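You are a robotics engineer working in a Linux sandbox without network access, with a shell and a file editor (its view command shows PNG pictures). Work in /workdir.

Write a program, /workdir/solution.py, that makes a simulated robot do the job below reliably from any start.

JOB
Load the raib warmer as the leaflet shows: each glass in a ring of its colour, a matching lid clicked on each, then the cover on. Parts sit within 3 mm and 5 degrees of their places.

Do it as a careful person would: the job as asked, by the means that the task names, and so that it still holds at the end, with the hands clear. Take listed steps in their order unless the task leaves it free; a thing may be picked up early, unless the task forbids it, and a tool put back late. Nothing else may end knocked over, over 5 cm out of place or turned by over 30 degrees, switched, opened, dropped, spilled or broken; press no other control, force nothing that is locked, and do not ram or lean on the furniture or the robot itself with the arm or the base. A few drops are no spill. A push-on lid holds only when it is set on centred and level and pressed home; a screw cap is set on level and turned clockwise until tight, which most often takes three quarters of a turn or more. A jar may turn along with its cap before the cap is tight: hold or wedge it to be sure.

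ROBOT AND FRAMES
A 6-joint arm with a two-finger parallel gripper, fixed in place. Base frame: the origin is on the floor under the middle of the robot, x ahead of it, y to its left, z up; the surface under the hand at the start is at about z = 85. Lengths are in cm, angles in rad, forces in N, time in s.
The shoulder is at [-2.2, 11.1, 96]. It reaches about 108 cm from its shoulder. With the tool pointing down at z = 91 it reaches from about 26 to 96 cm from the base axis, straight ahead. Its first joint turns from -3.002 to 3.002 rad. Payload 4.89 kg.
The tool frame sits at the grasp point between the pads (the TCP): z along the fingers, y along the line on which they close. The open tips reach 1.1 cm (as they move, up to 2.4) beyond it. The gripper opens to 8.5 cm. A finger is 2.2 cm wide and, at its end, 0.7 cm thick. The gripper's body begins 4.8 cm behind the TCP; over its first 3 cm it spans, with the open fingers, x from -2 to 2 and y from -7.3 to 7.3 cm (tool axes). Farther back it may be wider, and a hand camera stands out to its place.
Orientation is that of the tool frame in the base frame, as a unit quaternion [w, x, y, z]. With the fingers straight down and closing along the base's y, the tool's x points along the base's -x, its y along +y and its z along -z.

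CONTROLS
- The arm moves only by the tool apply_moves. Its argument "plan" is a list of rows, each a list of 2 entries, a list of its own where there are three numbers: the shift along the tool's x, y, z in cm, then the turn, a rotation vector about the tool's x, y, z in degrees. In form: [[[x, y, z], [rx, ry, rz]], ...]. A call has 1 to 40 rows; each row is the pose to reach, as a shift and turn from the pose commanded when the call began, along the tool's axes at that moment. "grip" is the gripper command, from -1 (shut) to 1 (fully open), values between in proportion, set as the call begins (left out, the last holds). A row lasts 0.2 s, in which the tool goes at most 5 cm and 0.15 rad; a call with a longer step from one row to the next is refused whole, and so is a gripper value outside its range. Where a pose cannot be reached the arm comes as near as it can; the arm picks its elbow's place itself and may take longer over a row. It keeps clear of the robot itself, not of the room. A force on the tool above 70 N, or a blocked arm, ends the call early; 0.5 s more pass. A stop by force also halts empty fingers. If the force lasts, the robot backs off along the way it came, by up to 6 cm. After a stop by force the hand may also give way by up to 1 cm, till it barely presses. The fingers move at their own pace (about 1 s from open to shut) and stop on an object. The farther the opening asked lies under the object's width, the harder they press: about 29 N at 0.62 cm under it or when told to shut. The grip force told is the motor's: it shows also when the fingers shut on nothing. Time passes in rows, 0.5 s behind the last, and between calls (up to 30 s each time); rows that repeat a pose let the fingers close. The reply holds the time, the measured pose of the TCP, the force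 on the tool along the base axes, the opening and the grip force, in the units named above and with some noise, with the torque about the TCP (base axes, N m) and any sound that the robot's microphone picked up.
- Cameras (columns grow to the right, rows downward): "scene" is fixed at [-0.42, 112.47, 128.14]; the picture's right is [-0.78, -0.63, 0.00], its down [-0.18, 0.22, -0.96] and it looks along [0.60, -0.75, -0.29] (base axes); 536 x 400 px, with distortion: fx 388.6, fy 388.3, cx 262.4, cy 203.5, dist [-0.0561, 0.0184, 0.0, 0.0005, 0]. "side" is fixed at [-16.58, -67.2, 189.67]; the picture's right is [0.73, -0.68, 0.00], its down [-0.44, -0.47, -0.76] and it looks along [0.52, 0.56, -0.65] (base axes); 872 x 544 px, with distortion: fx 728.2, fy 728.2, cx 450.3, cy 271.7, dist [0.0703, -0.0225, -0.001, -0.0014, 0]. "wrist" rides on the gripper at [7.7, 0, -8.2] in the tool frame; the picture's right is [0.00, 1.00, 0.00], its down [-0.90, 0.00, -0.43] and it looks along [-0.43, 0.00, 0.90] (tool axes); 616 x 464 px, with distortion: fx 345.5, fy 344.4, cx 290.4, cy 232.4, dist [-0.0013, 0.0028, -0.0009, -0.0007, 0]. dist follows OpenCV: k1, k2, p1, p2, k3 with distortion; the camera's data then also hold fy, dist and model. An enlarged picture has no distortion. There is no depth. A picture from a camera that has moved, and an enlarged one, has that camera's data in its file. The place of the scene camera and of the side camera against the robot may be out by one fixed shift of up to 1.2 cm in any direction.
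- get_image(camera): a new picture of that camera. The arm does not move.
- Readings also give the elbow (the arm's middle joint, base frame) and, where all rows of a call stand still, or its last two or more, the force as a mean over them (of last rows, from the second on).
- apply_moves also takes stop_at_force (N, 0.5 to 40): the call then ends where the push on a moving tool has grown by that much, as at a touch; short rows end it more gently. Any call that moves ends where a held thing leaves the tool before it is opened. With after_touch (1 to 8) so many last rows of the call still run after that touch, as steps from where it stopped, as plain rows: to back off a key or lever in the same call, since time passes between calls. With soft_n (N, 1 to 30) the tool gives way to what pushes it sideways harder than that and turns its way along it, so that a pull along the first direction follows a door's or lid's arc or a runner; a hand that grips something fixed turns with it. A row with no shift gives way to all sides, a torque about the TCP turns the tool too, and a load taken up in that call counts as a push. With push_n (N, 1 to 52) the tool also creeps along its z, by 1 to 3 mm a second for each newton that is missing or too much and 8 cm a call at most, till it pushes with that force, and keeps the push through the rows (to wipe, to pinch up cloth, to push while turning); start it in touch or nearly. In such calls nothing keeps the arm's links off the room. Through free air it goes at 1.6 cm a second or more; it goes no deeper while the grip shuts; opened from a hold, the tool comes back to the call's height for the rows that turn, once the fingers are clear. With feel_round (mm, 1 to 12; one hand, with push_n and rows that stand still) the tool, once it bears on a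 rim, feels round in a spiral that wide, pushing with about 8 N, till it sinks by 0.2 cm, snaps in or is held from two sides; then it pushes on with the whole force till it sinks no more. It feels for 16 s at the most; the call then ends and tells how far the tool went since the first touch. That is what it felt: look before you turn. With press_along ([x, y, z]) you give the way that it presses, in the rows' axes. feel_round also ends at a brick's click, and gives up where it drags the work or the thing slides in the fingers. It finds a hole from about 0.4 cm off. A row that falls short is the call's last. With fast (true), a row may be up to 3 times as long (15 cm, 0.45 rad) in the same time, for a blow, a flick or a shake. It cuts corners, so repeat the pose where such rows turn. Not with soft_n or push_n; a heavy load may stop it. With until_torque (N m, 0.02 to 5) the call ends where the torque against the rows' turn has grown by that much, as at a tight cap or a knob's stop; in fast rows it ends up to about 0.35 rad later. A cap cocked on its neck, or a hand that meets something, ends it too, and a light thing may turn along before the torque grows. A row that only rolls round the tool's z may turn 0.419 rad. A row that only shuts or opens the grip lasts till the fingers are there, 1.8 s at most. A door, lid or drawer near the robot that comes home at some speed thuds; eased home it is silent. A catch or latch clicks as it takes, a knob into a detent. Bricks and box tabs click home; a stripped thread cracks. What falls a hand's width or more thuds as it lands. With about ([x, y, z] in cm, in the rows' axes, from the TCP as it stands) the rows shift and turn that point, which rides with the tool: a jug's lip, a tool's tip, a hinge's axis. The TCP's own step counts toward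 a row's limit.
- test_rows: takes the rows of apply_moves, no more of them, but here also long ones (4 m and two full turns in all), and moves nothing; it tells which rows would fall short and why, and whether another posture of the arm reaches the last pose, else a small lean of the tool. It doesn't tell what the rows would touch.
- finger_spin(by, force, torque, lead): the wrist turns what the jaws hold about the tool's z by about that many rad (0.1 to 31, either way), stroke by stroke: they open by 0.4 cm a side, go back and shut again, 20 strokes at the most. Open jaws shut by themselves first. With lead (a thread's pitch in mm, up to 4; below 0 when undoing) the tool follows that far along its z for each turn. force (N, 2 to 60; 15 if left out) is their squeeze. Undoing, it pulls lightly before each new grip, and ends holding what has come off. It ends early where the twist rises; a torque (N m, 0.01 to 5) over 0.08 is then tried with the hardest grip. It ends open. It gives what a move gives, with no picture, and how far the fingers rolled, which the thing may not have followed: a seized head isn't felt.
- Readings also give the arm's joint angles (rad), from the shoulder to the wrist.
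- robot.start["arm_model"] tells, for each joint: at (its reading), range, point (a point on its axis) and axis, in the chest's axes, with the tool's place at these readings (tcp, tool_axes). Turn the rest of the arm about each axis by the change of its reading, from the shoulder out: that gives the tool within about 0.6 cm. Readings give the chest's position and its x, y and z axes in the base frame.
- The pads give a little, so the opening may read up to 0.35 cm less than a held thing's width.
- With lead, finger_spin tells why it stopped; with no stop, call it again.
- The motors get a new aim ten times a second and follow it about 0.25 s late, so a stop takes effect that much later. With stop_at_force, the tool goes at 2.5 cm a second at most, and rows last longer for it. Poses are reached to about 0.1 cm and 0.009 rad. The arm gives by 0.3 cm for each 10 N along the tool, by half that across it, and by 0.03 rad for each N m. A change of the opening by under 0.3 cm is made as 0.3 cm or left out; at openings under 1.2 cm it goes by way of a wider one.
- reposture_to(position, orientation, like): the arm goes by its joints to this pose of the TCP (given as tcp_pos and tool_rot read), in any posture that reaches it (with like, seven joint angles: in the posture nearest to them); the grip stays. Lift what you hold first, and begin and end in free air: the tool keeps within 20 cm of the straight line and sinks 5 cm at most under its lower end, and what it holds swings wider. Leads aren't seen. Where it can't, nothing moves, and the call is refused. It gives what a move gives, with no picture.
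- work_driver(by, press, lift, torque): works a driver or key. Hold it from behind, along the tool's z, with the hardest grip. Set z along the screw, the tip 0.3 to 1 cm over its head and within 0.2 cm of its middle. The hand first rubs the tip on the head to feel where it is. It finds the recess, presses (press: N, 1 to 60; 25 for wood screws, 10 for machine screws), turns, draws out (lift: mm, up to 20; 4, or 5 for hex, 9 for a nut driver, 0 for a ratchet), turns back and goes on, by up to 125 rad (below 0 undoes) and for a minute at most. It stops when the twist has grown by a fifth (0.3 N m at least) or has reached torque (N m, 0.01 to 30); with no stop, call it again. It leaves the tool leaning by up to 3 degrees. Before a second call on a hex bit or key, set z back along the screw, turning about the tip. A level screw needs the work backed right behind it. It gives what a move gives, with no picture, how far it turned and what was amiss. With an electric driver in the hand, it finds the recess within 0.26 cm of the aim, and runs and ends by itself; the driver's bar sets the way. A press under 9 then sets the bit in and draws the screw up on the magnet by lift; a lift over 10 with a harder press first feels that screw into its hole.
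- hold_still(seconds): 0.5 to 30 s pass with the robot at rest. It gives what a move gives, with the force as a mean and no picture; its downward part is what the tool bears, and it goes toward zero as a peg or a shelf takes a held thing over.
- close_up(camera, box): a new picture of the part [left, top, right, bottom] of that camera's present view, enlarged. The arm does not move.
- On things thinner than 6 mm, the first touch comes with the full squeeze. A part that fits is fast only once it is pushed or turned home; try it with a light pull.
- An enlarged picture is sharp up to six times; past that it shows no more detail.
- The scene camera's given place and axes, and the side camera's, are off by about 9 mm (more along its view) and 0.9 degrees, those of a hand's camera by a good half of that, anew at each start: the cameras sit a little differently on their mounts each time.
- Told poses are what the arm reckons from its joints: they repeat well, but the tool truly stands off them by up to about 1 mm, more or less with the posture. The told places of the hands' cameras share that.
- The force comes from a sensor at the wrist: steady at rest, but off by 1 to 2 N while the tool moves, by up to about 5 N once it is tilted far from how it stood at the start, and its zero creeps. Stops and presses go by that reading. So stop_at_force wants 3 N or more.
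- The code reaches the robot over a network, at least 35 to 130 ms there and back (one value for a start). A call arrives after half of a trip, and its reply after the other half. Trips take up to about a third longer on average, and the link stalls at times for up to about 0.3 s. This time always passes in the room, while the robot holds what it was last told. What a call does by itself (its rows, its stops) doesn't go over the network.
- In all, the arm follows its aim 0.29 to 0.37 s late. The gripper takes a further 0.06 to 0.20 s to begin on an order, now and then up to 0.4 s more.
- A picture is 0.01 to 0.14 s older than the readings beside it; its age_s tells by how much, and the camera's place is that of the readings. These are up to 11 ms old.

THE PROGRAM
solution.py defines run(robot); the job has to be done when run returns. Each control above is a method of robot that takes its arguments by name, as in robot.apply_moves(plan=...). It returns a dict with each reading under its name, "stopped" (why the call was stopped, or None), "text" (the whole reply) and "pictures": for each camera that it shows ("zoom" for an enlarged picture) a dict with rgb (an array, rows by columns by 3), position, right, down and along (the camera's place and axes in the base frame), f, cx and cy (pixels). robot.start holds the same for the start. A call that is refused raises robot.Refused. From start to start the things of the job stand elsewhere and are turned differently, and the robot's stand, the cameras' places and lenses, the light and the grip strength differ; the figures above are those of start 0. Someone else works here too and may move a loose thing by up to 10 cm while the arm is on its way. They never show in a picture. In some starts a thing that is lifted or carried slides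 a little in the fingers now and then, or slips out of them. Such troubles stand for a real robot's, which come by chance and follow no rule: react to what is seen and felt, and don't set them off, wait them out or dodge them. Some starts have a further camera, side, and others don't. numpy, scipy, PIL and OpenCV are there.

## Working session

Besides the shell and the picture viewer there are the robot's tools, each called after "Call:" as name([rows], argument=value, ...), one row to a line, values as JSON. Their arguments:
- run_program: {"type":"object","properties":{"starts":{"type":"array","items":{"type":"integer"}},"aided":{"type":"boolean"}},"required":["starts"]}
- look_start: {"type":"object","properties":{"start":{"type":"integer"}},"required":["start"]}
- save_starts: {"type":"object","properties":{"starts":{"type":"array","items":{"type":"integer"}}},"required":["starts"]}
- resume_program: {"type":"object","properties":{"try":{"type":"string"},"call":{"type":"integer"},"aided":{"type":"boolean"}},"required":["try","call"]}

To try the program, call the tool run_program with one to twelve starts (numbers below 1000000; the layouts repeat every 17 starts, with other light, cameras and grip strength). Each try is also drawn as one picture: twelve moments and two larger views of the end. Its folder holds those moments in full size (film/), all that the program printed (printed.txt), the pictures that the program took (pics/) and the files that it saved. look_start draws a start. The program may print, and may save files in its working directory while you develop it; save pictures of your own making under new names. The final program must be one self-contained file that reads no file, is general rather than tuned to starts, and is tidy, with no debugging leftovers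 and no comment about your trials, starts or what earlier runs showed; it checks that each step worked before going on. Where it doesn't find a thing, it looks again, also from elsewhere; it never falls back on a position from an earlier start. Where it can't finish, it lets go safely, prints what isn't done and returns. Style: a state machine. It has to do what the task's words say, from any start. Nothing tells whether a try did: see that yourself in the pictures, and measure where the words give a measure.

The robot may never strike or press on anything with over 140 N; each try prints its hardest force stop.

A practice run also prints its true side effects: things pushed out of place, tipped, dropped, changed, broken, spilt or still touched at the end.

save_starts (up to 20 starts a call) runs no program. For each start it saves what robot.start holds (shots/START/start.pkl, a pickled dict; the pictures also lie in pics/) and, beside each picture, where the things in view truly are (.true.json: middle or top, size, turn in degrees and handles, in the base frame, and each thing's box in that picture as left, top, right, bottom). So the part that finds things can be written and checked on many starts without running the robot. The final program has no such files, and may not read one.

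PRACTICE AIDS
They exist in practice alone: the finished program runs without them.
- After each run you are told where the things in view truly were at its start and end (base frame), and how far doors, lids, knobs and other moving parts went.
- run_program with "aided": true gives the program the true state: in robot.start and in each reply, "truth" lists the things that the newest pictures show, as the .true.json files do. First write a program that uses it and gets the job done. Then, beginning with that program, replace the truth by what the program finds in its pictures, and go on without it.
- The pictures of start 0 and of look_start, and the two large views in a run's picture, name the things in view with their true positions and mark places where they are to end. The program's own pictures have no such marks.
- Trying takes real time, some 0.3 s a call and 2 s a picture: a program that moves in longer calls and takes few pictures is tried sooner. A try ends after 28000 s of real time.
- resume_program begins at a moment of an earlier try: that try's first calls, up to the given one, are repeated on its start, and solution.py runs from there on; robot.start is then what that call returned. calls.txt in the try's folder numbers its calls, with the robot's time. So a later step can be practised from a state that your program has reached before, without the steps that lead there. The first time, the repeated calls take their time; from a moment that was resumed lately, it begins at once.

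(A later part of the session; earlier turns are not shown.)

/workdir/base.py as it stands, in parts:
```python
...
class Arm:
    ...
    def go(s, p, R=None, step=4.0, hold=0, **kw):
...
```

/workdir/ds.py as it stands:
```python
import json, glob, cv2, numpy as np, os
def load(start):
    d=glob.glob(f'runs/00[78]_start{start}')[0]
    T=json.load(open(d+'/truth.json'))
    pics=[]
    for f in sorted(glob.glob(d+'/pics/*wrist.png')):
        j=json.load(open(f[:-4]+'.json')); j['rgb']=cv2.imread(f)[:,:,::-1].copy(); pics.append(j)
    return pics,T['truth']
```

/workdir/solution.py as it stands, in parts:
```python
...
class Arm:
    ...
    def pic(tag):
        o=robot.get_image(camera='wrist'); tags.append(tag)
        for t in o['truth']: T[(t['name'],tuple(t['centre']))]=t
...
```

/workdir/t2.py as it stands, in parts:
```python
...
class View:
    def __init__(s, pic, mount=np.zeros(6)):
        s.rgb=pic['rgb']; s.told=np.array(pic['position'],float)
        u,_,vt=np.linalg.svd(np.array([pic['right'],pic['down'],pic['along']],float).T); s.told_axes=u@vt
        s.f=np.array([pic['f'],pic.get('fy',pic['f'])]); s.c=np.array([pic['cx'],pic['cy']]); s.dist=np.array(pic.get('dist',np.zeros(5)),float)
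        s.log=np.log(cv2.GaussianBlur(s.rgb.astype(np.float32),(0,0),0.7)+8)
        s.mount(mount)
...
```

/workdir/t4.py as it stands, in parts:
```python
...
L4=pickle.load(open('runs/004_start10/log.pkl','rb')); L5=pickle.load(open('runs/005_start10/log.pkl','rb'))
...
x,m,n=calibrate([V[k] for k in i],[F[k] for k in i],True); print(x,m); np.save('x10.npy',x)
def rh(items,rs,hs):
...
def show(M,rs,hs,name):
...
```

View /workdir/pics/a.png

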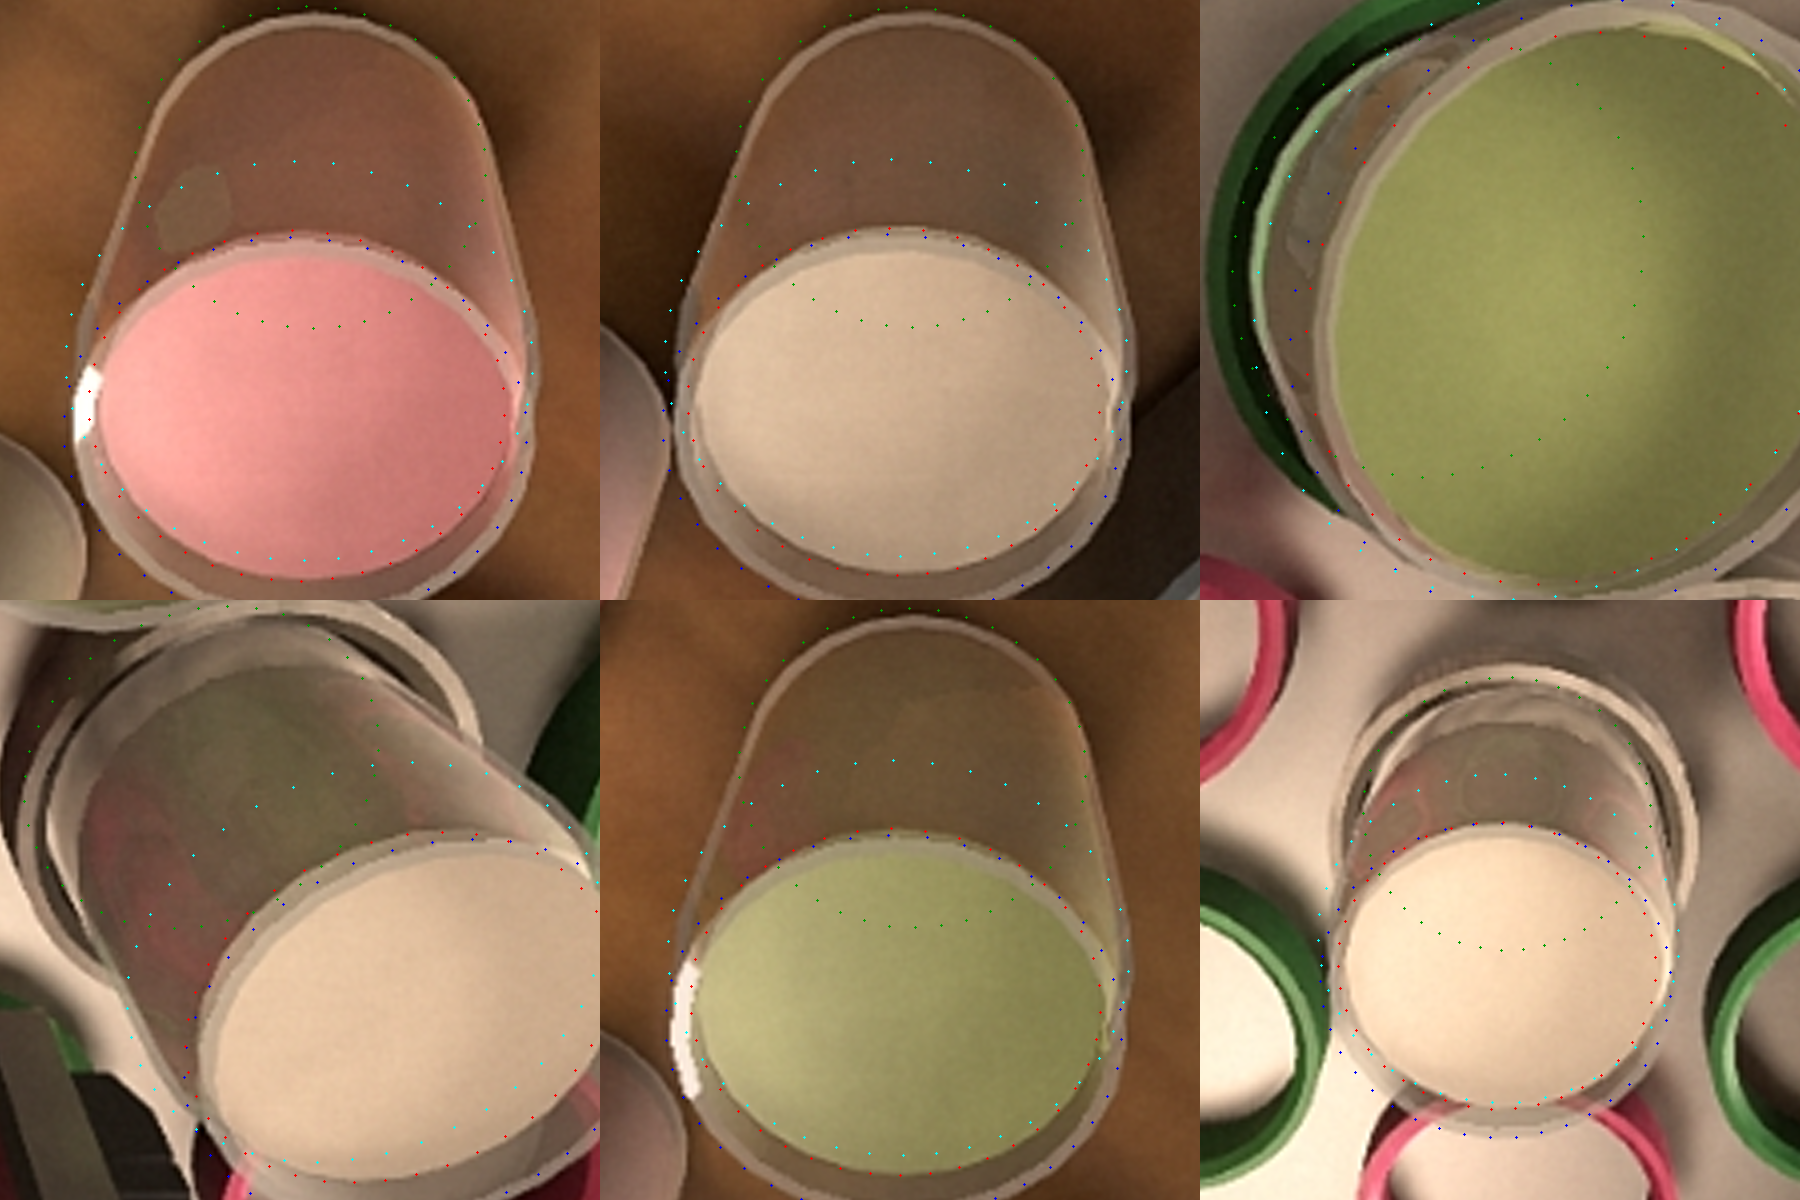

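```bash
cd /workdir && sed -i '/matplotlib/d; /^fig,ax/,$d' t6.py && cat >> t6.py <<'EOF'
for k,v in sorted(D.items()):
    v=np.array(v); print('%-24s'%k,len(v),*[np.percentile(v[:,i],[2,10,50,90,98]) for i in range(3)])
EOF
python3 t6.py
```

```text
100 [ 0.13 -0.14  4.99] [ 0.21 -0.35 -0.18] [0.   0.01 0.08]
101 [ 0.13 -0.14  5.05] [ 0.2  -0.36 -0.2 ] [0.   0.01 0.09]
102 [ 0.09 -0.15  5.03] [ 0.24 -0.36 -0.3 ] [0.09 0.04 0.15]
103 [ 0.05 -0.09  5.15] [ 0.22 -0.35 -0.28] [0.   0.01 0.08]
104 [ 0.14 -0.18  4.96] [ 0.22 -0.32 -0.43] [0.01 0.01 0.11]
105 [ 0.14 -0.19  5.13] [ 0.2  -0.36 -0.2 ] [0.01 0.01 0.1 ]
106 [ 0.14 -0.15  5.06] [ 0.21 -0.35 -0.2 ] [0.01 0.01 0.15]
107 [ 0.13 -0.12  4.89] [ 0.25 -0.34 -0.36] [0.   0.01 0.1 ]
108 [ 0.1  -0.1   4.97] [ 0.22 -0.35 -0.25] [0.   0.01 0.12]
109 [ 0.14 -0.18  5.08] [ 0.22 -0.35 -0.24] [0.   0.01 0.08]
110 [ 0.08 -0.12  5.02] [ 0.26 -0.37 -0.33] [0.   0.01 0.04]
111 [ 0.14 -0.14  5.27] [ 0.   -0.01 -0.14] [0.   0.01 0.11]
112 [ 0.14 -0.16  5.12] [ 0.21 -0.35 -0.17] [0.01 0.01 0.11]
113 [ 0.1  -0.09  4.89] [ 0.24 -0.35 -0.31] [0.   0.01 0.1 ]
114 [ 0.13 -0.16  5.08] [ 0.21 -0.36 -0.2 ] [0.   0.01 0.09]
115 [ 0.01 -0.07  5.1 ] [ 0.26 -0.35 -0.42] [0.01 0.01 0.08]
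116 [ 0.17 -0.16  4.99] [ 0.22 -0.35 -0.27] [0.   0.01 0.1 ]
board                    208 [0.   0.19 0.22 0.25 0.26] [-0.4  -0.38 -0.35 -0.3   0.  ] [-0.57 -0.46 -0.27 -0.11 -0.  ]
counter                  334 [-0.01 -0.    0.    0.01  0.02] [-0.02 -0.01  0.    0.01  0.02] [-0.27 -0.17  0.    0.11  0.15]
green lid                166 [-0.71 -0.67 -0.6  -0.37 -0.28] [-0.55 -0.53 -0.46 -0.27 -0.2 ] [-0.3  -0.17 -0.02  0.12  0.22]
green raib glass         90 [-0.14 -0.14 -0.13 -0.09 -0.08] [-0.36 -0.35 -0.3  -0.13 -0.09] [0.15 0.23 0.31 0.4  0.43]
knob                     12 [-0.17 -0.16 -0.13 -0.07 -0.06] [0.07 0.08 0.11 0.13 0.14] [-0.42 -0.4  -0.23  0.06  0.07]
lying pink raib glass    11 [0.12 0.13 0.15 0.17 0.18] [0.03 0.04 0.07 0.08 0.08] [-0.24 -0.22 -0.01  0.09  0.15]
pink lid                 126 [0.31 0.42 0.74 0.86 0.89] [0.14 0.19 0.36 0.42 0.43] [-0.84 -0.6  -0.44 -0.17  0.01]
pink raib glass          102 [-0.06  0.04  0.24  0.32  0.33] [0.08 0.09 0.11 0.12 0.13] [-0.12 -0.01  0.12  0.22  0.3 ]
white lid                2 [-0.1  -0.09 -0.07 -0.05 -0.05] [0.05 0.05 0.05 0.06 0.06] [0.37 0.37 0.4  0.43 0.44]
white raib glass         67 [-0.14 -0.14 -0.04 -0.    0.01] [-0.04 -0.04 -0.01  0.05  0.14] [0.22 0.26 0.41 0.49 0.52]
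```

```bash
cd /workdir && cat > t7.py <<'EOF'
from t4 import *
CAL=pickle.load(open('cal.pkl','rb'))
lid=[];cov=[];war=[]
for t,o in L4+L5:
    if 'wrist' not in o['pictures']: continue
    v=View(o['pictures']['wrist'],x[:6])
    for th in o['truth']:
        c=np.array([*th['centre'][:2],th['foot_top_z'][0]])+[-.04,.08,0]
        if th['tilt']<2 and np.linalg.norm(v.pos-c)<40:
            if 'lid' in th['name'] and np.linalg.norm(v.pos-c)<30: lid.append((v,c))
            if 'cover' in th['name']: cov.append((v,c))
            if th['name']=='raib warmer': war.append((v,c))
ims=[]
for it,rs,hs in ((lid,np.arange(2.1,2.9,.02),np.arange(-.5,2,.03)),(cov,np.arange(1.2,2.2,.025),np.arange(6.5,11,.05)),(cov,np.arange(10.2,11.6,.03),np.arange(-.5,2,.04)),(war,np.arange(10.6,12.1,.03),np.arange(2.5,5.5,.04))):
    show(rh(it,rs,hs),rs,hs,'pics/b.png'); ims.append(cv2.imread('pics/b.png')[:,1200:])
cv2.imwrite('pics/a.png',np.hstack(ims))
for s in range(100,117):
    T=load(s)[1]; print(s,[(t['name'].split()[0],t['centre']) for t in T if 'glass' in t['name'] and t['tilt']>5],[(t['centre'],t['tilt']) for t in T if t['name']=='white lid'])
EOF
python3 t7.py && python3 -c "
import cv2; cv2.imwrite('/workdir/pics/a.png',cv2.resize(cv2.imread('/workdir/pics/a.png'),None,fx=.8,fy=.8,interpolation=cv2.INTER_AREA))"
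```

```text
[ 0.44  0.17  0.75 -0.    0.    0.   69.16 21.62 90.73  1.57  6.93  2.79  1.3 ] 0.37784818628978833
100 [] [([66.6, 54.9, 85.6], 0)]
101 [] [([50.9, 63.3, 86.8], 0)]
102 [] [([62.5, 66.6, 85.6], 0)]
103 [] [([73.2, 45.9, 85.6], 0)]
104 [('green', [87.4, -24.7, 87.3])] [([61.0, 58.5, 86.8], 0)]
105 [] [([76.5, 57.8, 86.8], 0)]
106 [] [([61.0, 68.5, 86.8], 0)]
107 [] [([17.1, 83.6, 85.6], 0)]
108 [('pink', [51.3, -18.9, 87.3]), ('green', [87.5, -15.7, 87.3])] [([61.3, 74.9, 86.4], 19)]
109 [('pink', [81.8, -5.1, 87.3])] [([67.2, 65.0, 85.6], 0)]
110 [('green', [81.5, -32.9, 87.3])] [([56.0, 53.5, 86.8], 0)]
111 [] [([61.6, 68.2, 86.8], 0)]
112 [('green', [87.5, -19.6, 87.3])] [([61.1, 70.5, 86.3], 16)]
113 [] [([65.3, 67.9, 86.8], 0)]
114 [('pink', [82.2, -19.4, 87.3])] [([56.8, 69.3, 85.6], 0)]
115 [] [([66.4, 79.9, 85.6], 0)]
116 [('pink', [56.6, -33.2, 87.3]), ('pink', [91.7, -25.9, 87.3])] [([66.0, 53.5, 86.8], 0)]
```

View /workdir/pics/a.png

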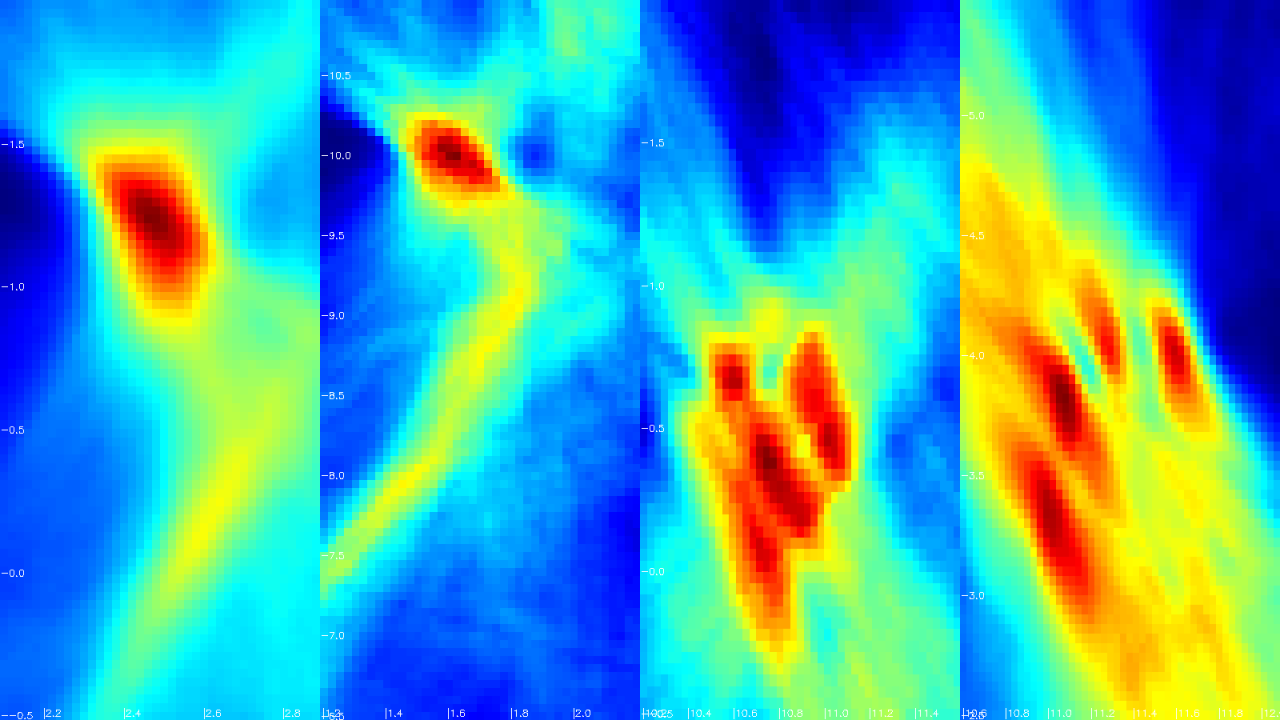

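```bash
cd /workdir
cat > src/a_geometry.py <<'EOF'
"""Loads the raib warmer: the glasses into their rings, a lid clicked on each, then the cover.

Everything is found with the hand's camera, whose mount is first calibrated on the warmer's
rings. A state machine then fetches, sets and checks one part after another in the leaflet's
order. Lengths are in cm, angles in rad, forces in N.
"""
from dataclasses import dataclass, field, replace

import cv2
import numpy as np
from scipy.spatial.transform import Rotation

# The parts. Heights are counted from a part's foot.
SIZE = {'glass': (2.3, 6.2), 'lid': (2.5, 1.3), 'cover': (10.95, 10.1), 'warmer': (11.6, 4.6)}
KNOB_RADIUS, DOME_HEIGHT = 1.7, 7.6
WARMER_FLOOR, WARMER_RIM = 3.2, 4.0
RING_PITCH, RING_RADIUS, RING_TOP = 6.92, 2.77, 4.5
LID_SEAT = 5.4
BOARD_THICKNESS = 1.2
ROUGH_COUNTER = 85.0

UP = np.array([0.0, 0.0, 1.0])
DOWN = np.diag([-1.0, 1.0, -1.0])


# ---------------------------------------------------------------- geometry

def unit(v):
    return v / max(np.linalg.norm(v), 1e-9)


def turn(vector):
    """The rotation matrix of a rotation vector."""
    return cv2.Rodrigues(np.asarray(vector, float))[0]


def heading(angle):
    return np.array([np.cos(angle), np.sin(angle), 0.0])


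def bearing(v):
    return float(np.arctan2(v[1], v[0]))


def angle_between(a, b):
    return float(np.arccos(np.clip(unit(a) @ unit(b), -1, 1)))


def flat_distance(a, b):
    return float(np.hypot(a[0] - b[0], a[1] - b[1]))


def at_height(point, z):
    return np.array([point[0], point[1], z])


def frame_along(axis):
    """A right-handed frame whose third column is the axis."""
    x = unit(np.cross([0.0, 1.0, 0.0] if abs(axis[1]) < 0.9 else [1.0, 0.0, 0.0], axis))
    return np.column_stack([x, np.cross(axis, x), axis])


@dataclass
class Pose:
    position: np.ndarray
    axes: np.ndarray

    def apply(self, points):
        return points @ self.axes.T + self.position

    def local(self, points):
        return (points - self.position) @ self.axes

    def __matmul__(self, other):
        return Pose(self.apply(other.position), self.axes @ other.axes)

    def inverse(self):
        return Pose(-self.position @ self.axes, self.axes.T)

    def shifted(self, by):
        return Pose(self.position + by, self.axes)

    @property
    def axis(self):
        return self.axes[:, 2]


@dataclass(eq=False)
class Thing:
    """A part. Its pose has the origin in the middle of its foot and z toward its top."""
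    kind: str
    pose: Pose
    colour: str = ''
    views: list = field(default_factory=list)
    support: float = 0.0

    @property
    def name(self):
        return f'{self.colour} {self.kind}'.strip()

    @property
    def middle(self):
        return self.pose.apply(UP * SIZE[self.kind][1] / 2)

    @property
    def top(self):
        return self.pose.apply(UP * SIZE[self.kind][1])

    @property
    def tilt(self):
        return angle_between(self.pose.axis, UP)
EOF
cat > src/b_hand.py <<'EOF'


# ---------------------------------------------------------------- the hand's shape

FULL_GAP = 8.5
CAMERA = np.array([7.7, 0.0, -8.2])


def tip_reach(gap):
    """How far the fingertips reach beyond the TCP at this opening."""
    return float(np.interp(gap, [2.5, 4.71, 5.53, 6.84, 8.5], [2.38, 2.13, 2.0, 1.67, 1.07]))


def hand_boxes(gap):
    """Boxes in the tool frame that enclose the hand: the fingers' come first, the camera's last."""
    tip, inner = tip_reach(gap), gap / 2
    finger = [((-1.1, 1.1), (inner, inner + 0.8), (tip - 1.5, tip)),
              ((-1.1, 1.1), (inner, inner + 1.4), (tip - 3.8, tip - 1.5)),
              ((-1.5, 1.5), (inner, inner + 3.2), (tip - 5.8, tip - 3.8))]
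    mirrored = [(x, (-y[1], -y[0]), z) for x, y, z in finger]
    width = max(inner + 3.2, 6.9)
    return finger + mirrored + [((-2.0, 2.0), (-width, width), (-9.8, tip - 5.8)),
                                ((-3.9, 3.9), (-4.3, 4.3), (-16.0, -6.6)),
                                ((-5.6, -3.9), (-1.8, 1.8), (-12.0, -7.6)),
                                ((3.9, 10.2), (-2.6, 2.6), (-12.5, -6.8))]


def box_points(box, spacing):
    """Points on the surface of a box."""
    lines = [np.linspace(low, high, max(2, int(np.ceil((high - low) / spacing)) + 1)) for low, high in box]
    grid = np.stack(np.meshgrid(*lines), -1).reshape(-1, 3)
    return grid[np.any((grid == grid.min(0)) | (grid == grid.max(0)), axis=1)]
EOF
cat > src/c_vision.py <<'EOF'


# ---------------------------------------------------------------- pictures

def sample(image, pixels, outside=np.nan):
    pixels = pixels.astype(np.float32)
    return cv2.remap(image, pixels[..., 0], pixels[..., 1], cv2.INTER_LINEAR,
                     borderMode=cv2.BORDER_CONSTANT, borderValue=(outside,) * 4)


class View:
    """A picture of the hand's camera as log RGB, with what the hand hides set to NaN."""

    def __init__(self, picture, mount, tool, gap):
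        u, _, vt = np.linalg.svd(np.array([picture['right'], picture['down'], picture['along']], float).T)
        self.told = Pose(np.array(picture['position'], float), u @ vt)
        self.focal = np.array([picture['f'], picture.get('fy', picture['f'])], float)
        self.centre = np.array([picture['cx'], picture['cy']], float)
        self.distortion = np.array(picture.get('dist', np.zeros(5)), float)
        self.whole = np.log(cv2.GaussianBlur(np.asarray(picture['rgb'], np.float32), (0, 0), 0.7) + 8)
        self.tool, self.gap = tool, gap
        self.set_mount(mount)

    def set_mount(self, mount):
        """Corrects the told place of the camera by a shift and a turn in its own axes."""
        self.camera = self.told @ Pose(mount[:3], turn(mount[3:]))
        self.image = self.whole.copy()
        for box in hand_boxes(self.gap)[:7]:
            self.hide(self.tool.apply(box_points(box, 99)))

    def hide(self, points):
        hull = cv2.convexHull(np.int32(self.project(points)))
        mask = np.zeros(self.image.shape[:2], np.uint8)
        cv2.fillConvexPoly(mask, hull, 1)
        self.image[cv2.dilate(mask, np.ones((5, 5), np.uint8)) > 0] = np.nan

    def project(self, points):
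        q = self.camera.local(points)
        depth = np.maximum(q[..., 2], 0.5)
        x, y = q[..., 0] / depth, q[..., 1] / depth
        k1, k2, p1, p2, k3 = self.distortion
        r2 = np.minimum(x * x + y * y, 3)
        k = 1 + r2 * (k1 + r2 * (k2 + r2 * k3))
        return np.stack([x * k + 2 * p1 * x * y + p2 * (r2 + 2 * x * x),
                         y * k + p1 * (r2 + 2 * y * y) + 2 * p2 * x * y], -1) * self.focal + self.centre

    def colours_at(self, points):
        return sample(self.image, self.project(np.atleast_2d(points))[None])[0]

    def shows(self, point):
        return bool(np.isfinite(self.colours_at(point)).all())

    def carried_to(self, point, z):
        """Where the line of sight through a point meets the level z."""
        sight = point - self.camera.position
        return self.camera.position + sight * (z - self.camera.position[2]) / sight[2]

    def from_above(self, z, cell, reach=45.0):
        """The picture laid out on the level z: its colours, and the place of each of them."""
        middle = self.carried_to(self.camera.apply(np.array([0.0, -0.15, 1.0])), z)
        steps = np.arange(-reach, reach, cell)
        x, y = np.meshgrid(middle[0] + steps, middle[1] + steps)
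        places = np.dstack([x, y, np.full_like(x, z)])
        return sample(self.image, self.project(places)), places


# ---------------------------------------------------------------- outlines

def arc(eye, radius, height, side='all', step=0.4):
    """Points and tangents (n x 6) of a circle: all of it, or its side near to or far from the eye."""
    count = int(2 * np.pi * radius / step)
    angles = (np.arange(count) + 0.5) * 2 * np.pi / count - np.pi
    near = np.cos(angles) * np.hypot(eye[0], eye[1]) > radius
    angles = bearing(eye) + {'all': angles, 'near': angles[near], 'far': angles[~near]}[side]
    cos, sin = np.cos(angles), np.sin(angles)
    return np.column_stack([radius * cos, radius * sin, height + 0 * cos, -sin, cos, 0 * cos])


def flanks(eye, radius, low, high, step=0.4):
    """Points and tangents of the two straight sides of a cylinder's silhouette."""
    distance = np.hypot(eye[0], eye[1])
    if distance <= radius:
        return np.zeros((0, 6))
    return np.array([[*at_height(radius * heading(bearing(eye) + side * np.arccos(radius / distance)), z), 0, 0, side]
                     for side in (-1, 1) for z in np.arange(low + step / 2, high, step)])


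def drum(eye, radius, low, high):
    """The edges of a solid cylinder that the eye sees."""
    return [arc(eye, radius, high, 'all' if eye[2] > high else 'near'),
            arc(eye, radius, low, 'all' if eye[2] < low else 'near'), flanks(eye, radius, low, high)]


def ring_centre(index):
    """The foot of a ring in the warmer's frame: 0 to 5 go round from a green one, 6 is the middle."""
    return (RING_PITCH if index < 6 else 0.0) * heading(index * np.pi / 3) + UP * WARMER_FLOOR


def ring_colour(index):
    return 'white' if index == 6 else ('green', 'pink')[index % 2]


def outline(kind, eye):
    """The edges of a part seen from the eye, in the part's frame, as rows of point, tangent and sense.

    The sense is +1 or -1 where the inside is known to be redder or greener than the outside, else 0.
    """
    if kind == 'warmer':
        rows = []
        for index in range(6):
            centre = at_height(ring_centre(index), 0)
            ring = np.vstack([arc(eye - centre, RING_RADIUS, RING_TOP, 'far'),
                              arc(eye - centre, RING_RADIUS, WARMER_FLOOR, 'near')])
            rows.append(np.column_stack([ring[:, :3] + centre, ring[:, 3:], np.full(len(ring), index % 2 * 2 - 1)]))
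        return np.vstack(rows)
    if kind == 'lid':
        edges = drum(eye, 2.48, 0.0, 1.27)
    elif kind == 'cover':
        edges = [arc(eye, 1.63, 10.03, step=0.15), arc(eye, 10.95, 0.0, 'near', 0.8),
                 arc(eye, 10.95, 0.65, 'far', 0.8), arc(eye, 10.6, 0.65, 'near', 0.8), arc(eye, 10.6, 0.0, 'far', 0.8)]
    elif angle_between(eye - UP * 6.2, UP) < 0.9:
        edges = [arc(eye, 1.92, 6.2, 'near', 0.25), arc(eye, 1.95, 5.7, 'far', 0.25), arc(eye, 2.12, 6.2),
                 arc(eye, 2.28, 0.0, 'near'), flanks(eye, 2.28, 0.0, 5.0)]
    else:
        edges = drum(eye, 2.28, 0.0, 5.0)[1:] + [flanks(eye, 2.05, 0.3, 5.3), arc(eye, 1.97, 5.7, 'near'),
                                                 arc(eye, 2.12, 6.2, 'all' if eye[2] > 6.2 else 'near')]
    edges = np.vstack(edges)
    return np.column_stack([edges, np.zeros(len(edges))])


def match_edges(view, kind, pose, reach):
    """Looks across the part's outline for edges in the picture, about reach cm to either side.

    Gives, for each point of the outline in view, the point, the shift of it that moves its image
    across the outline by one pixel (as a gradient), the pixels to the edge and the edge's strength.
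    """
    rows = outline(kind, pose.local(view.camera.position))
    points = pose.apply(rows[:, :3])
    pixels = view.project(points)
    along = view.project(pose.apply(rows[:, :3] + 0.01 * rows[:, 3:6])) - pixels
    along /= np.linalg.norm(along, axis=1, keepdims=True) + 1e-9
    across = np.column_stack([-along[:, 1], along[:, 0]])
    q = view.camera.local(points)
    scale = view.focal[0] / np.maximum(q[:, 2], 1.0)
    spread = max(reach * np.median(scale), 1.0)
    steps = np.arange(-np.ceil(2 * spread) - 1.5, np.ceil(2 * spread) + 1.6, 0.5)
    line = pixels[:, None] + steps[None, :, None] * across[:, None]
    profile = sum(sample(view.image, line + side * along[:, None]) for side in (-1.2, 0.0, 1.2)) / 3
    drop = profile[:, :-4] - profile[:, 4:]
    strength = np.where(rows[:, 6:] == 0, np.linalg.norm(drop, axis=2), rows[:, 6:] * (drop[..., 0] - drop[..., 1]))
    seen = np.isfinite(strength[:, strength.shape[1] // 2])
    strength = np.maximum(np.nan_to_num(strength, nan=9.0), 0)
    before, here, after = strength[:, :-2], strength[:, 1:-1], strength[:, 2:]
    offsets = steps[3:-3]
    peak = (here >= before) & (here > after) & (here < 9.0)
    merit = peak * here / (here + 0.2) * np.exp(-0.5 * (offsets / spread) ** 2)
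    best = (np.arange(len(rows)), merit.argmax(1))
    bend = np.minimum(before[best] - 2 * here[best] + after[best], -1e-6)
    offset = offsets[best[1]] + 0.25 * np.clip((before[best] - after[best]) / bend, -1, 1)
    depth_term = -(across * q[:, :2]).sum(1) / np.maximum(q[:, 2], 1.0)
    gradient = scale[:, None] * np.column_stack([across, depth_term]) @ view.camera.axes.T
    return points[seen], gradient[seen], offset[seen], (here[best] * peak[best])[seen]


def edge_support(view, kind, pose):
    """The share of the outline that lies on edges of the picture; NaN if too little is in view."""
    _, gradient, offset, strength = match_edges(view, kind, pose, 0.05)
    if len(offset) < 0.45 * len(outline(kind, pose.local(view.camera.position))):
        return np.nan
    tolerance = np.maximum(1.0, 0.07 * np.linalg.norm(gradient, axis=1))
    return float(np.mean((np.abs(offset) < tolerance) * np.clip((strength - 0.03) / 0.05, 0, 1)))


def freedoms(shifts=(), turns=()):
    """The ways in which a fit may move a part, each as long as it is likely to go."""
    return np.array([[*shift, 0, 0, 0] for shift in shifts] + [[0, 0, 0, *way] for way in turns], float)


def edge_equations(view, kind, pose, reach):
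    """Weighted linear equations for the shift and the turn that bring the outline onto the edges."""
    points, gradient, offset, strength = match_edges(view, kind, pose, reach)
    spread = np.maximum(0.6 * reach * np.linalg.norm(gradient, axis=1), 0.6)
    weight = np.sqrt(np.clip((strength - 0.02) / 0.1, 0, 1) / (1 + (offset / spread) ** 2)) / (3 * spread)
    return points, gradient * weight[:, None], offset * weight


def fit(thing, views, ways, reaches=(0.5, 0.4, 0.3, 0.2, 0.12, 0.08, 0.05, 0.05)):
    """The thing, moved in the given ways so that its outline lies on the edges in the views."""
    start, pivot = thing.pose, thing.middle
    amounts, pose = np.zeros(len(ways)), thing.pose
    for reach in reaches:
        rows, targets = [np.eye(len(ways))], [-amounts]
        for view in views:
            points, gradient, offset = edge_equations(view, thing.kind, pose, reach)
            arm = points - pivot - (amounts @ ways)[:3]
            rows.append(np.hstack([gradient, np.cross(arm, gradient)]) @ ways.T)
            targets.append(offset)
        amounts = amounts + np.linalg.lstsq(np.vstack(rows), np.concatenate(targets), rcond=None)[0]
        motion = amounts @ ways
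        spin = turn(motion[3:])
        pose = Pose(pivot + motion[:3] + spin @ (start.position - pivot), spin @ start.axes)
    return replace(thing, pose=pose)


# ---------------------------------------------------------------- the warmer

def spot_warmer(view, counter):
    """The warmer by the pattern of its green and pink rings, or None."""
    cell = 0.3
    colours, places = view.from_above(counter + BOARD_THICKNESS + RING_TOP, cell)
    red, green, blue = np.nan_to_num(colours).transpose(2, 0, 1)
    tints = [np.clip((np.minimum(green - red, green - blue) - 0.05) / 0.2, 0, 1),
             np.clip(np.minimum(red - green - 0.3, 4 * (blue - green + 0.05)) / 0.3, 0, 1)]
    radius = np.hypot(*np.meshgrid(np.arange(-12, 13) * cell, np.arange(-12, 13) * cell))
    wall, hole = np.abs(radius - 2.55) < 0.4, radius < 1.0
    rings = [np.clip(cv2.filter2D(tint, -1, wall / wall.sum() - 0.7 * hole / hole.sum()), 0, 0.5) for tint in tints]
    best, found = 1.6, None
    for yaw in np.radians(np.arange(0, 120, 3)):
        shifts = [np.round(-RING_PITCH * heading(yaw + index * np.pi / 3) / cell).astype(int) for index in range(6)]
        votes = sum(np.roll(rings[index % 2], (dy, dx), (0, 1)) for index, (dx, dy, _) in enumerate(shifts))
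        if votes.max() > best:
            best = votes.max()
            found = Thing('warmer', Pose(places.reshape(-1, 3)[votes.argmax()] - UP * RING_TOP, turn(UP * yaw)))
    return found


def calibrate(views, sightings):
    """The camera's mount and the warmer that explain the rings in all views at once."""
    mount, pose = np.zeros(6), sightings[0].pose
    spread = np.array([1.0] * 3 + [0.02] * 3 + [99.0, 99.0, 0.5, 9.0])
    tops = np.array([at_height(ring_centre(index), RING_TOP) for index in range(6)])
    spotted = [view.project(seen.pose.apply(tops)) for view, seen in zip(views, sightings)]
    level = pose.position[2]
    for reach in (None, None, None, 0.4, 0.3, 0.2, 0.15, 0.1, 0.08, 0.05, 0.05, 0.05):
        rows, targets = [np.diag(1 / spread)], [-np.r_[mount, 0, 0, pose.position[2] - level, 0] / spread]
        for view, pixels in zip(views, spotted):
            if reach is None:
                points = pose.apply(tops)
                miss = min((np.roll(pixels, by, 0) - view.project(points) for by in (0, 2, 4)), key=np.linalg.norm)
                slopes = np.stack([view.project(points + 0.01 * way) - view.project(points) for way in np.eye(3)], -1)
                points, gradient, offset = points.repeat(2, 0), slopes.reshape(-1, 3) / 0.03, miss.ravel() / 3
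            else:
                points, gradient, offset = edge_equations(view, 'warmer', pose, reach)
            rows.append(np.hstack([-gradient @ view.told.axes,
                                   -np.cross(points - view.camera.position, gradient) @ view.told.axes,
                                   gradient, np.cross(points - pose.position, gradient)[:, 2:]]))
            targets.append(offset)
        step = np.linalg.lstsq(np.vstack(rows), np.concatenate(targets), rcond=None)[0]
        mount, pose = mount + step[:6], Pose(pose.position + step[6:9], turn(UP * step[9]) @ pose.axes)
        for view in views:
            view.set_mount(mount)
    support = np.nanmean([edge_support(view, 'warmer', pose) for view in views])
    return mount, Thing('warmer', pose, support=support)
EOF
cat > t8.py <<'EOF'
for f in ('a_geometry','b_hand','c_vision'): exec(open(f'src/{f}.py').read())
from ds import load
import time,pickle
np.set_printoptions(precision=2,suppress=True,linewidth=200)
CAMAX=np.array([[0,1,0],[-0.9026,0,-0.4305],[-0.4305,0,0.9026]]).T
def mkview(pic,mount=np.zeros(6),gap=8.5):
    u,_,vt=np.linalg.svd(np.array([pic['right'],pic['down'],pic['along']],float).T)
    tool=Pose(np.array(pic['position'],float),u@vt)@Pose(CAMERA,CAMAX).inverse()
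    return View(pic,mount,tool,gap)
if __name__=='__main__':
  CAL={}; ims=[]
  for s in range(100,117):
    p,T=load(s); W=[t for t in T if t['name']=='raib warmer'][0]; t0=time.time()
    V=[mkview(x) for x in p]; F=[spot_warmer(v,85) for v in V]; i=[k for k in range(len(V)) if F[k]][::-1]
    m,w=calibrate([V[k] for k in i],[F[k] for k in i]); CAL[s]=(m,w.pose.position,w.pose.axes)
    print(s,len(i),m[:3],np.degrees(m[3:6]),'err',w.pose.position-[*W['centre'][:2],86.2],round(w.support,2),round(time.time()-t0,1))
    if s in (100,105,107,110,115,116):
        v=V[11]; im=p[11]['rgb'][:,:,::-1].copy(); im[np.isnan(v.image[...,0])]//=2; im[np.isnan(v.image[...,0]),0]+=90; ims.append(im[200:])
  pickle.dump(CAL,open('cal2.pkl','wb'))
  cv2.imwrite('pics/a.png',np.vstack([np.hstack(ims[:2]),np.hstack(ims[2:4]),np.hstack(ims[4:])]))
EOF
python3 t8.py
```

```text
100 6 [-0.36 -0.71  0.01] [-0.52 -0.02  0.4 ] err [ 0.07  0.1  -0.15] 0.77 0.8
101 7 [-0.07 -0.3   0.82] [-0.56 -0.28  0.35] err [ 0.07  0.07 -0.13] 0.88 0.9
102 8 [-0.1  -0.29 -0.08] [ 0.09 -0.2  -0.36] err [ 0.13  0.1  -0.13] 0.88 0.9
103 8 [-0.63 -0.19  0.95] [-0.08  0.61  1.  ] err [-0.07 -0.07 -0.08] 0.85 0.9
104 7 [-0.15 -0.12  0.74] [-0.57  0.02 -0.04] err [ 0.12  0.11 -0.04] 0.7 0.8
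105 5 [ 0.09 -0.6  -0.5 ] [0.04 0.45 0.38] err [ 0.1  -0.05 -0.44] 0.67 0.7
106 7 [0.29 0.19 0.46] [-0.48 -0.67  0.32] err [ 0.03  0.1  -0.25] 0.7 0.8
107 6 [-0.12  0.47 -0.7 ] [-0.01  0.34 -0.  ] err [ 0.1  -0.03 -0.21] 0.9 0.8
108 7 [-0.26 -0.86 -0.37] [-0.16 -0.44  0.39] err [-0.07  0.05 -0.1 ] 0.63 0.8
109 8 [ 0.3  -0.25  1.14] [-0.98 -0.52  0.19] err [-0.11  0.01 -0.14] 0.87 0.8
110 8 [ 0.14 -0.15  1.31] [-0.4   0.64 -0.3 ] err [-0.25 -0.01 -0.16] 0.79 0.9
111 8 [ 0.4  -0.13 -0.56] [-0.2  -0.19 -0.01] err [-0.06  0.03 -0.07] 0.78 0.9
112 6 [ 0.29 -0.11  0.25] [-0.72 -0.18  0.02] err [-0.01  0.06 -0.28] 0.77 0.8
113 6 [-0.21 -0.16 -0.25] [-0.34 -0.28 -0.5 ] err [ 0.06  0.11 -0.26] 0.82 0.8
114 8 [-0.65  0.53 -0.21] [0.51 0.32 0.25] err [ 0.15  0.08 -0.03] 0.85 1.0
115 7 [ 0.08  0.24 -0.91] [-0.57 -0.61 -0.56] err [-0.06 -0.16 -0.14] 0.8 0.9
116 7 [ 0.03 -0.1   0.41] [-0.59  0.22  0.04] err [-0.12  0.04 -0.12] 0.76 0.9
```

```bash
cd /workdir && python3 - <<'EOF'
s=open('src/c_vision.py').read()
s=s.replace("as log RGB, with what","with what")
s=s.replace("self.whole = np.log(cv2.GaussianBlur(np.asarray(picture['rgb'], np.float32), (0, 0), 0.7) + 8)","self.whole = cv2.GaussianBlur(np.asarray(picture['rgb'], np.float32), (0, 0), 0.7) + 8")
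s=s.replace("""        return sample(self.image, self.project(np.atleast_2d(points))[None])[0]""","""        \"\"\"Log RGB at the given places.\"\"\"
        return np.log(sample(self.image, self.project(np.atleast_2d(points))[None])[0])""")
s=s.replace("its colours, and the place","its log RGB, and the place").replace("return sample(self.image, self.project(places)), places","return np.log(sample(self.image, self.project(places))), places")
s=s.replace("""    drop = profile[:, :-4] - profile[:, 4:]
""","""    brightness = np.nan_to_num(profile, nan=100.0).mean((1, 2), keepdims=True)
    drop = (profile[:, :-4] - profile[:, 4:]) / brightness
""")
open('src/c_vision.py','w').write(s)
EOF
python3 t8.py
```

```text
100 6 [-0.31 -0.57  0.05] [-0.28 -0.12  0.32] err [ 0.08  0.09 -0.05] 0.8 0.8
101 7 [-0.07 -0.17  0.79] [-0.36 -0.28  0.32] err [ 0.06  0.07 -0.02] 0.88 0.9
102 8 [-0.09 -0.16 -0.17] [ 0.26 -0.22 -0.37] err [0.13 0.09 0.01] 0.84 0.9
103 8 [-0.57 -0.08  0.95] [0.11 0.5  1.  ] err [-0.07 -0.08 -0.01] 0.85 0.9
104 7 [-0.16  0.03  0.67] [-0.37  0.03 -0.04] err [0.12 0.09 0.12] 0.8 0.9
105 5 [ 0.14 -0.7  -0.67] [-0.39  0.35  0.62] err [ 0.12 -0.07 -0.06] 0.79 0.7
106 7 [0.26 0.31 0.34] [-0.36 -0.61  0.3 ] err [ 0.05  0.08 -0.02] 0.78 0.9
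107 6 [-0.07  0.53 -0.68] [ 0.09  0.22 -0.03] err [ 0.1  -0.03 -0.16] 0.87 0.9
108 7 [-0.32 -0.76 -0.4 ] [-0.03 -0.34  0.44] err [-0.04  0.04  0.01] 0.77 0.8
109 8 [ 0.3  -0.13  1.06] [-0.81 -0.53  0.18] err [-0.11  0.   -0.01] 0.83 0.9
110 8 [ 0.15 -0.02  1.3 ] [-0.18  0.62 -0.31] err [-0.25 -0.01 -0.09] 0.82 0.9
111 8 [ 0.39 -0.05 -0.48] [-0.03 -0.17 -0.02] err [-0.05  0.03 -0.08] 0.84 1.0
112 6 [0.28 0.   0.18] [-0.59 -0.17 -0.03] err [ 0.01  0.05 -0.11] 0.82 0.8
113 6 [-0.23 -0.05 -0.37] [-0.23 -0.25 -0.53] err [ 0.06  0.11 -0.09] 0.86 0.8
114 8 [-0.65  0.62 -0.26] [0.65 0.32 0.25] err [0.16 0.08 0.08] 0.82 1.0
115 7 [ 0.12  0.21 -0.86] [-0.63 -0.68 -0.54] err [-0.04 -0.15 -0.14] 0.85 0.9
116 7 [0.05 0.04 0.28] [-0.42  0.17  0.05] err [-0.11  0.04  0.07] 0.82 0.8
```

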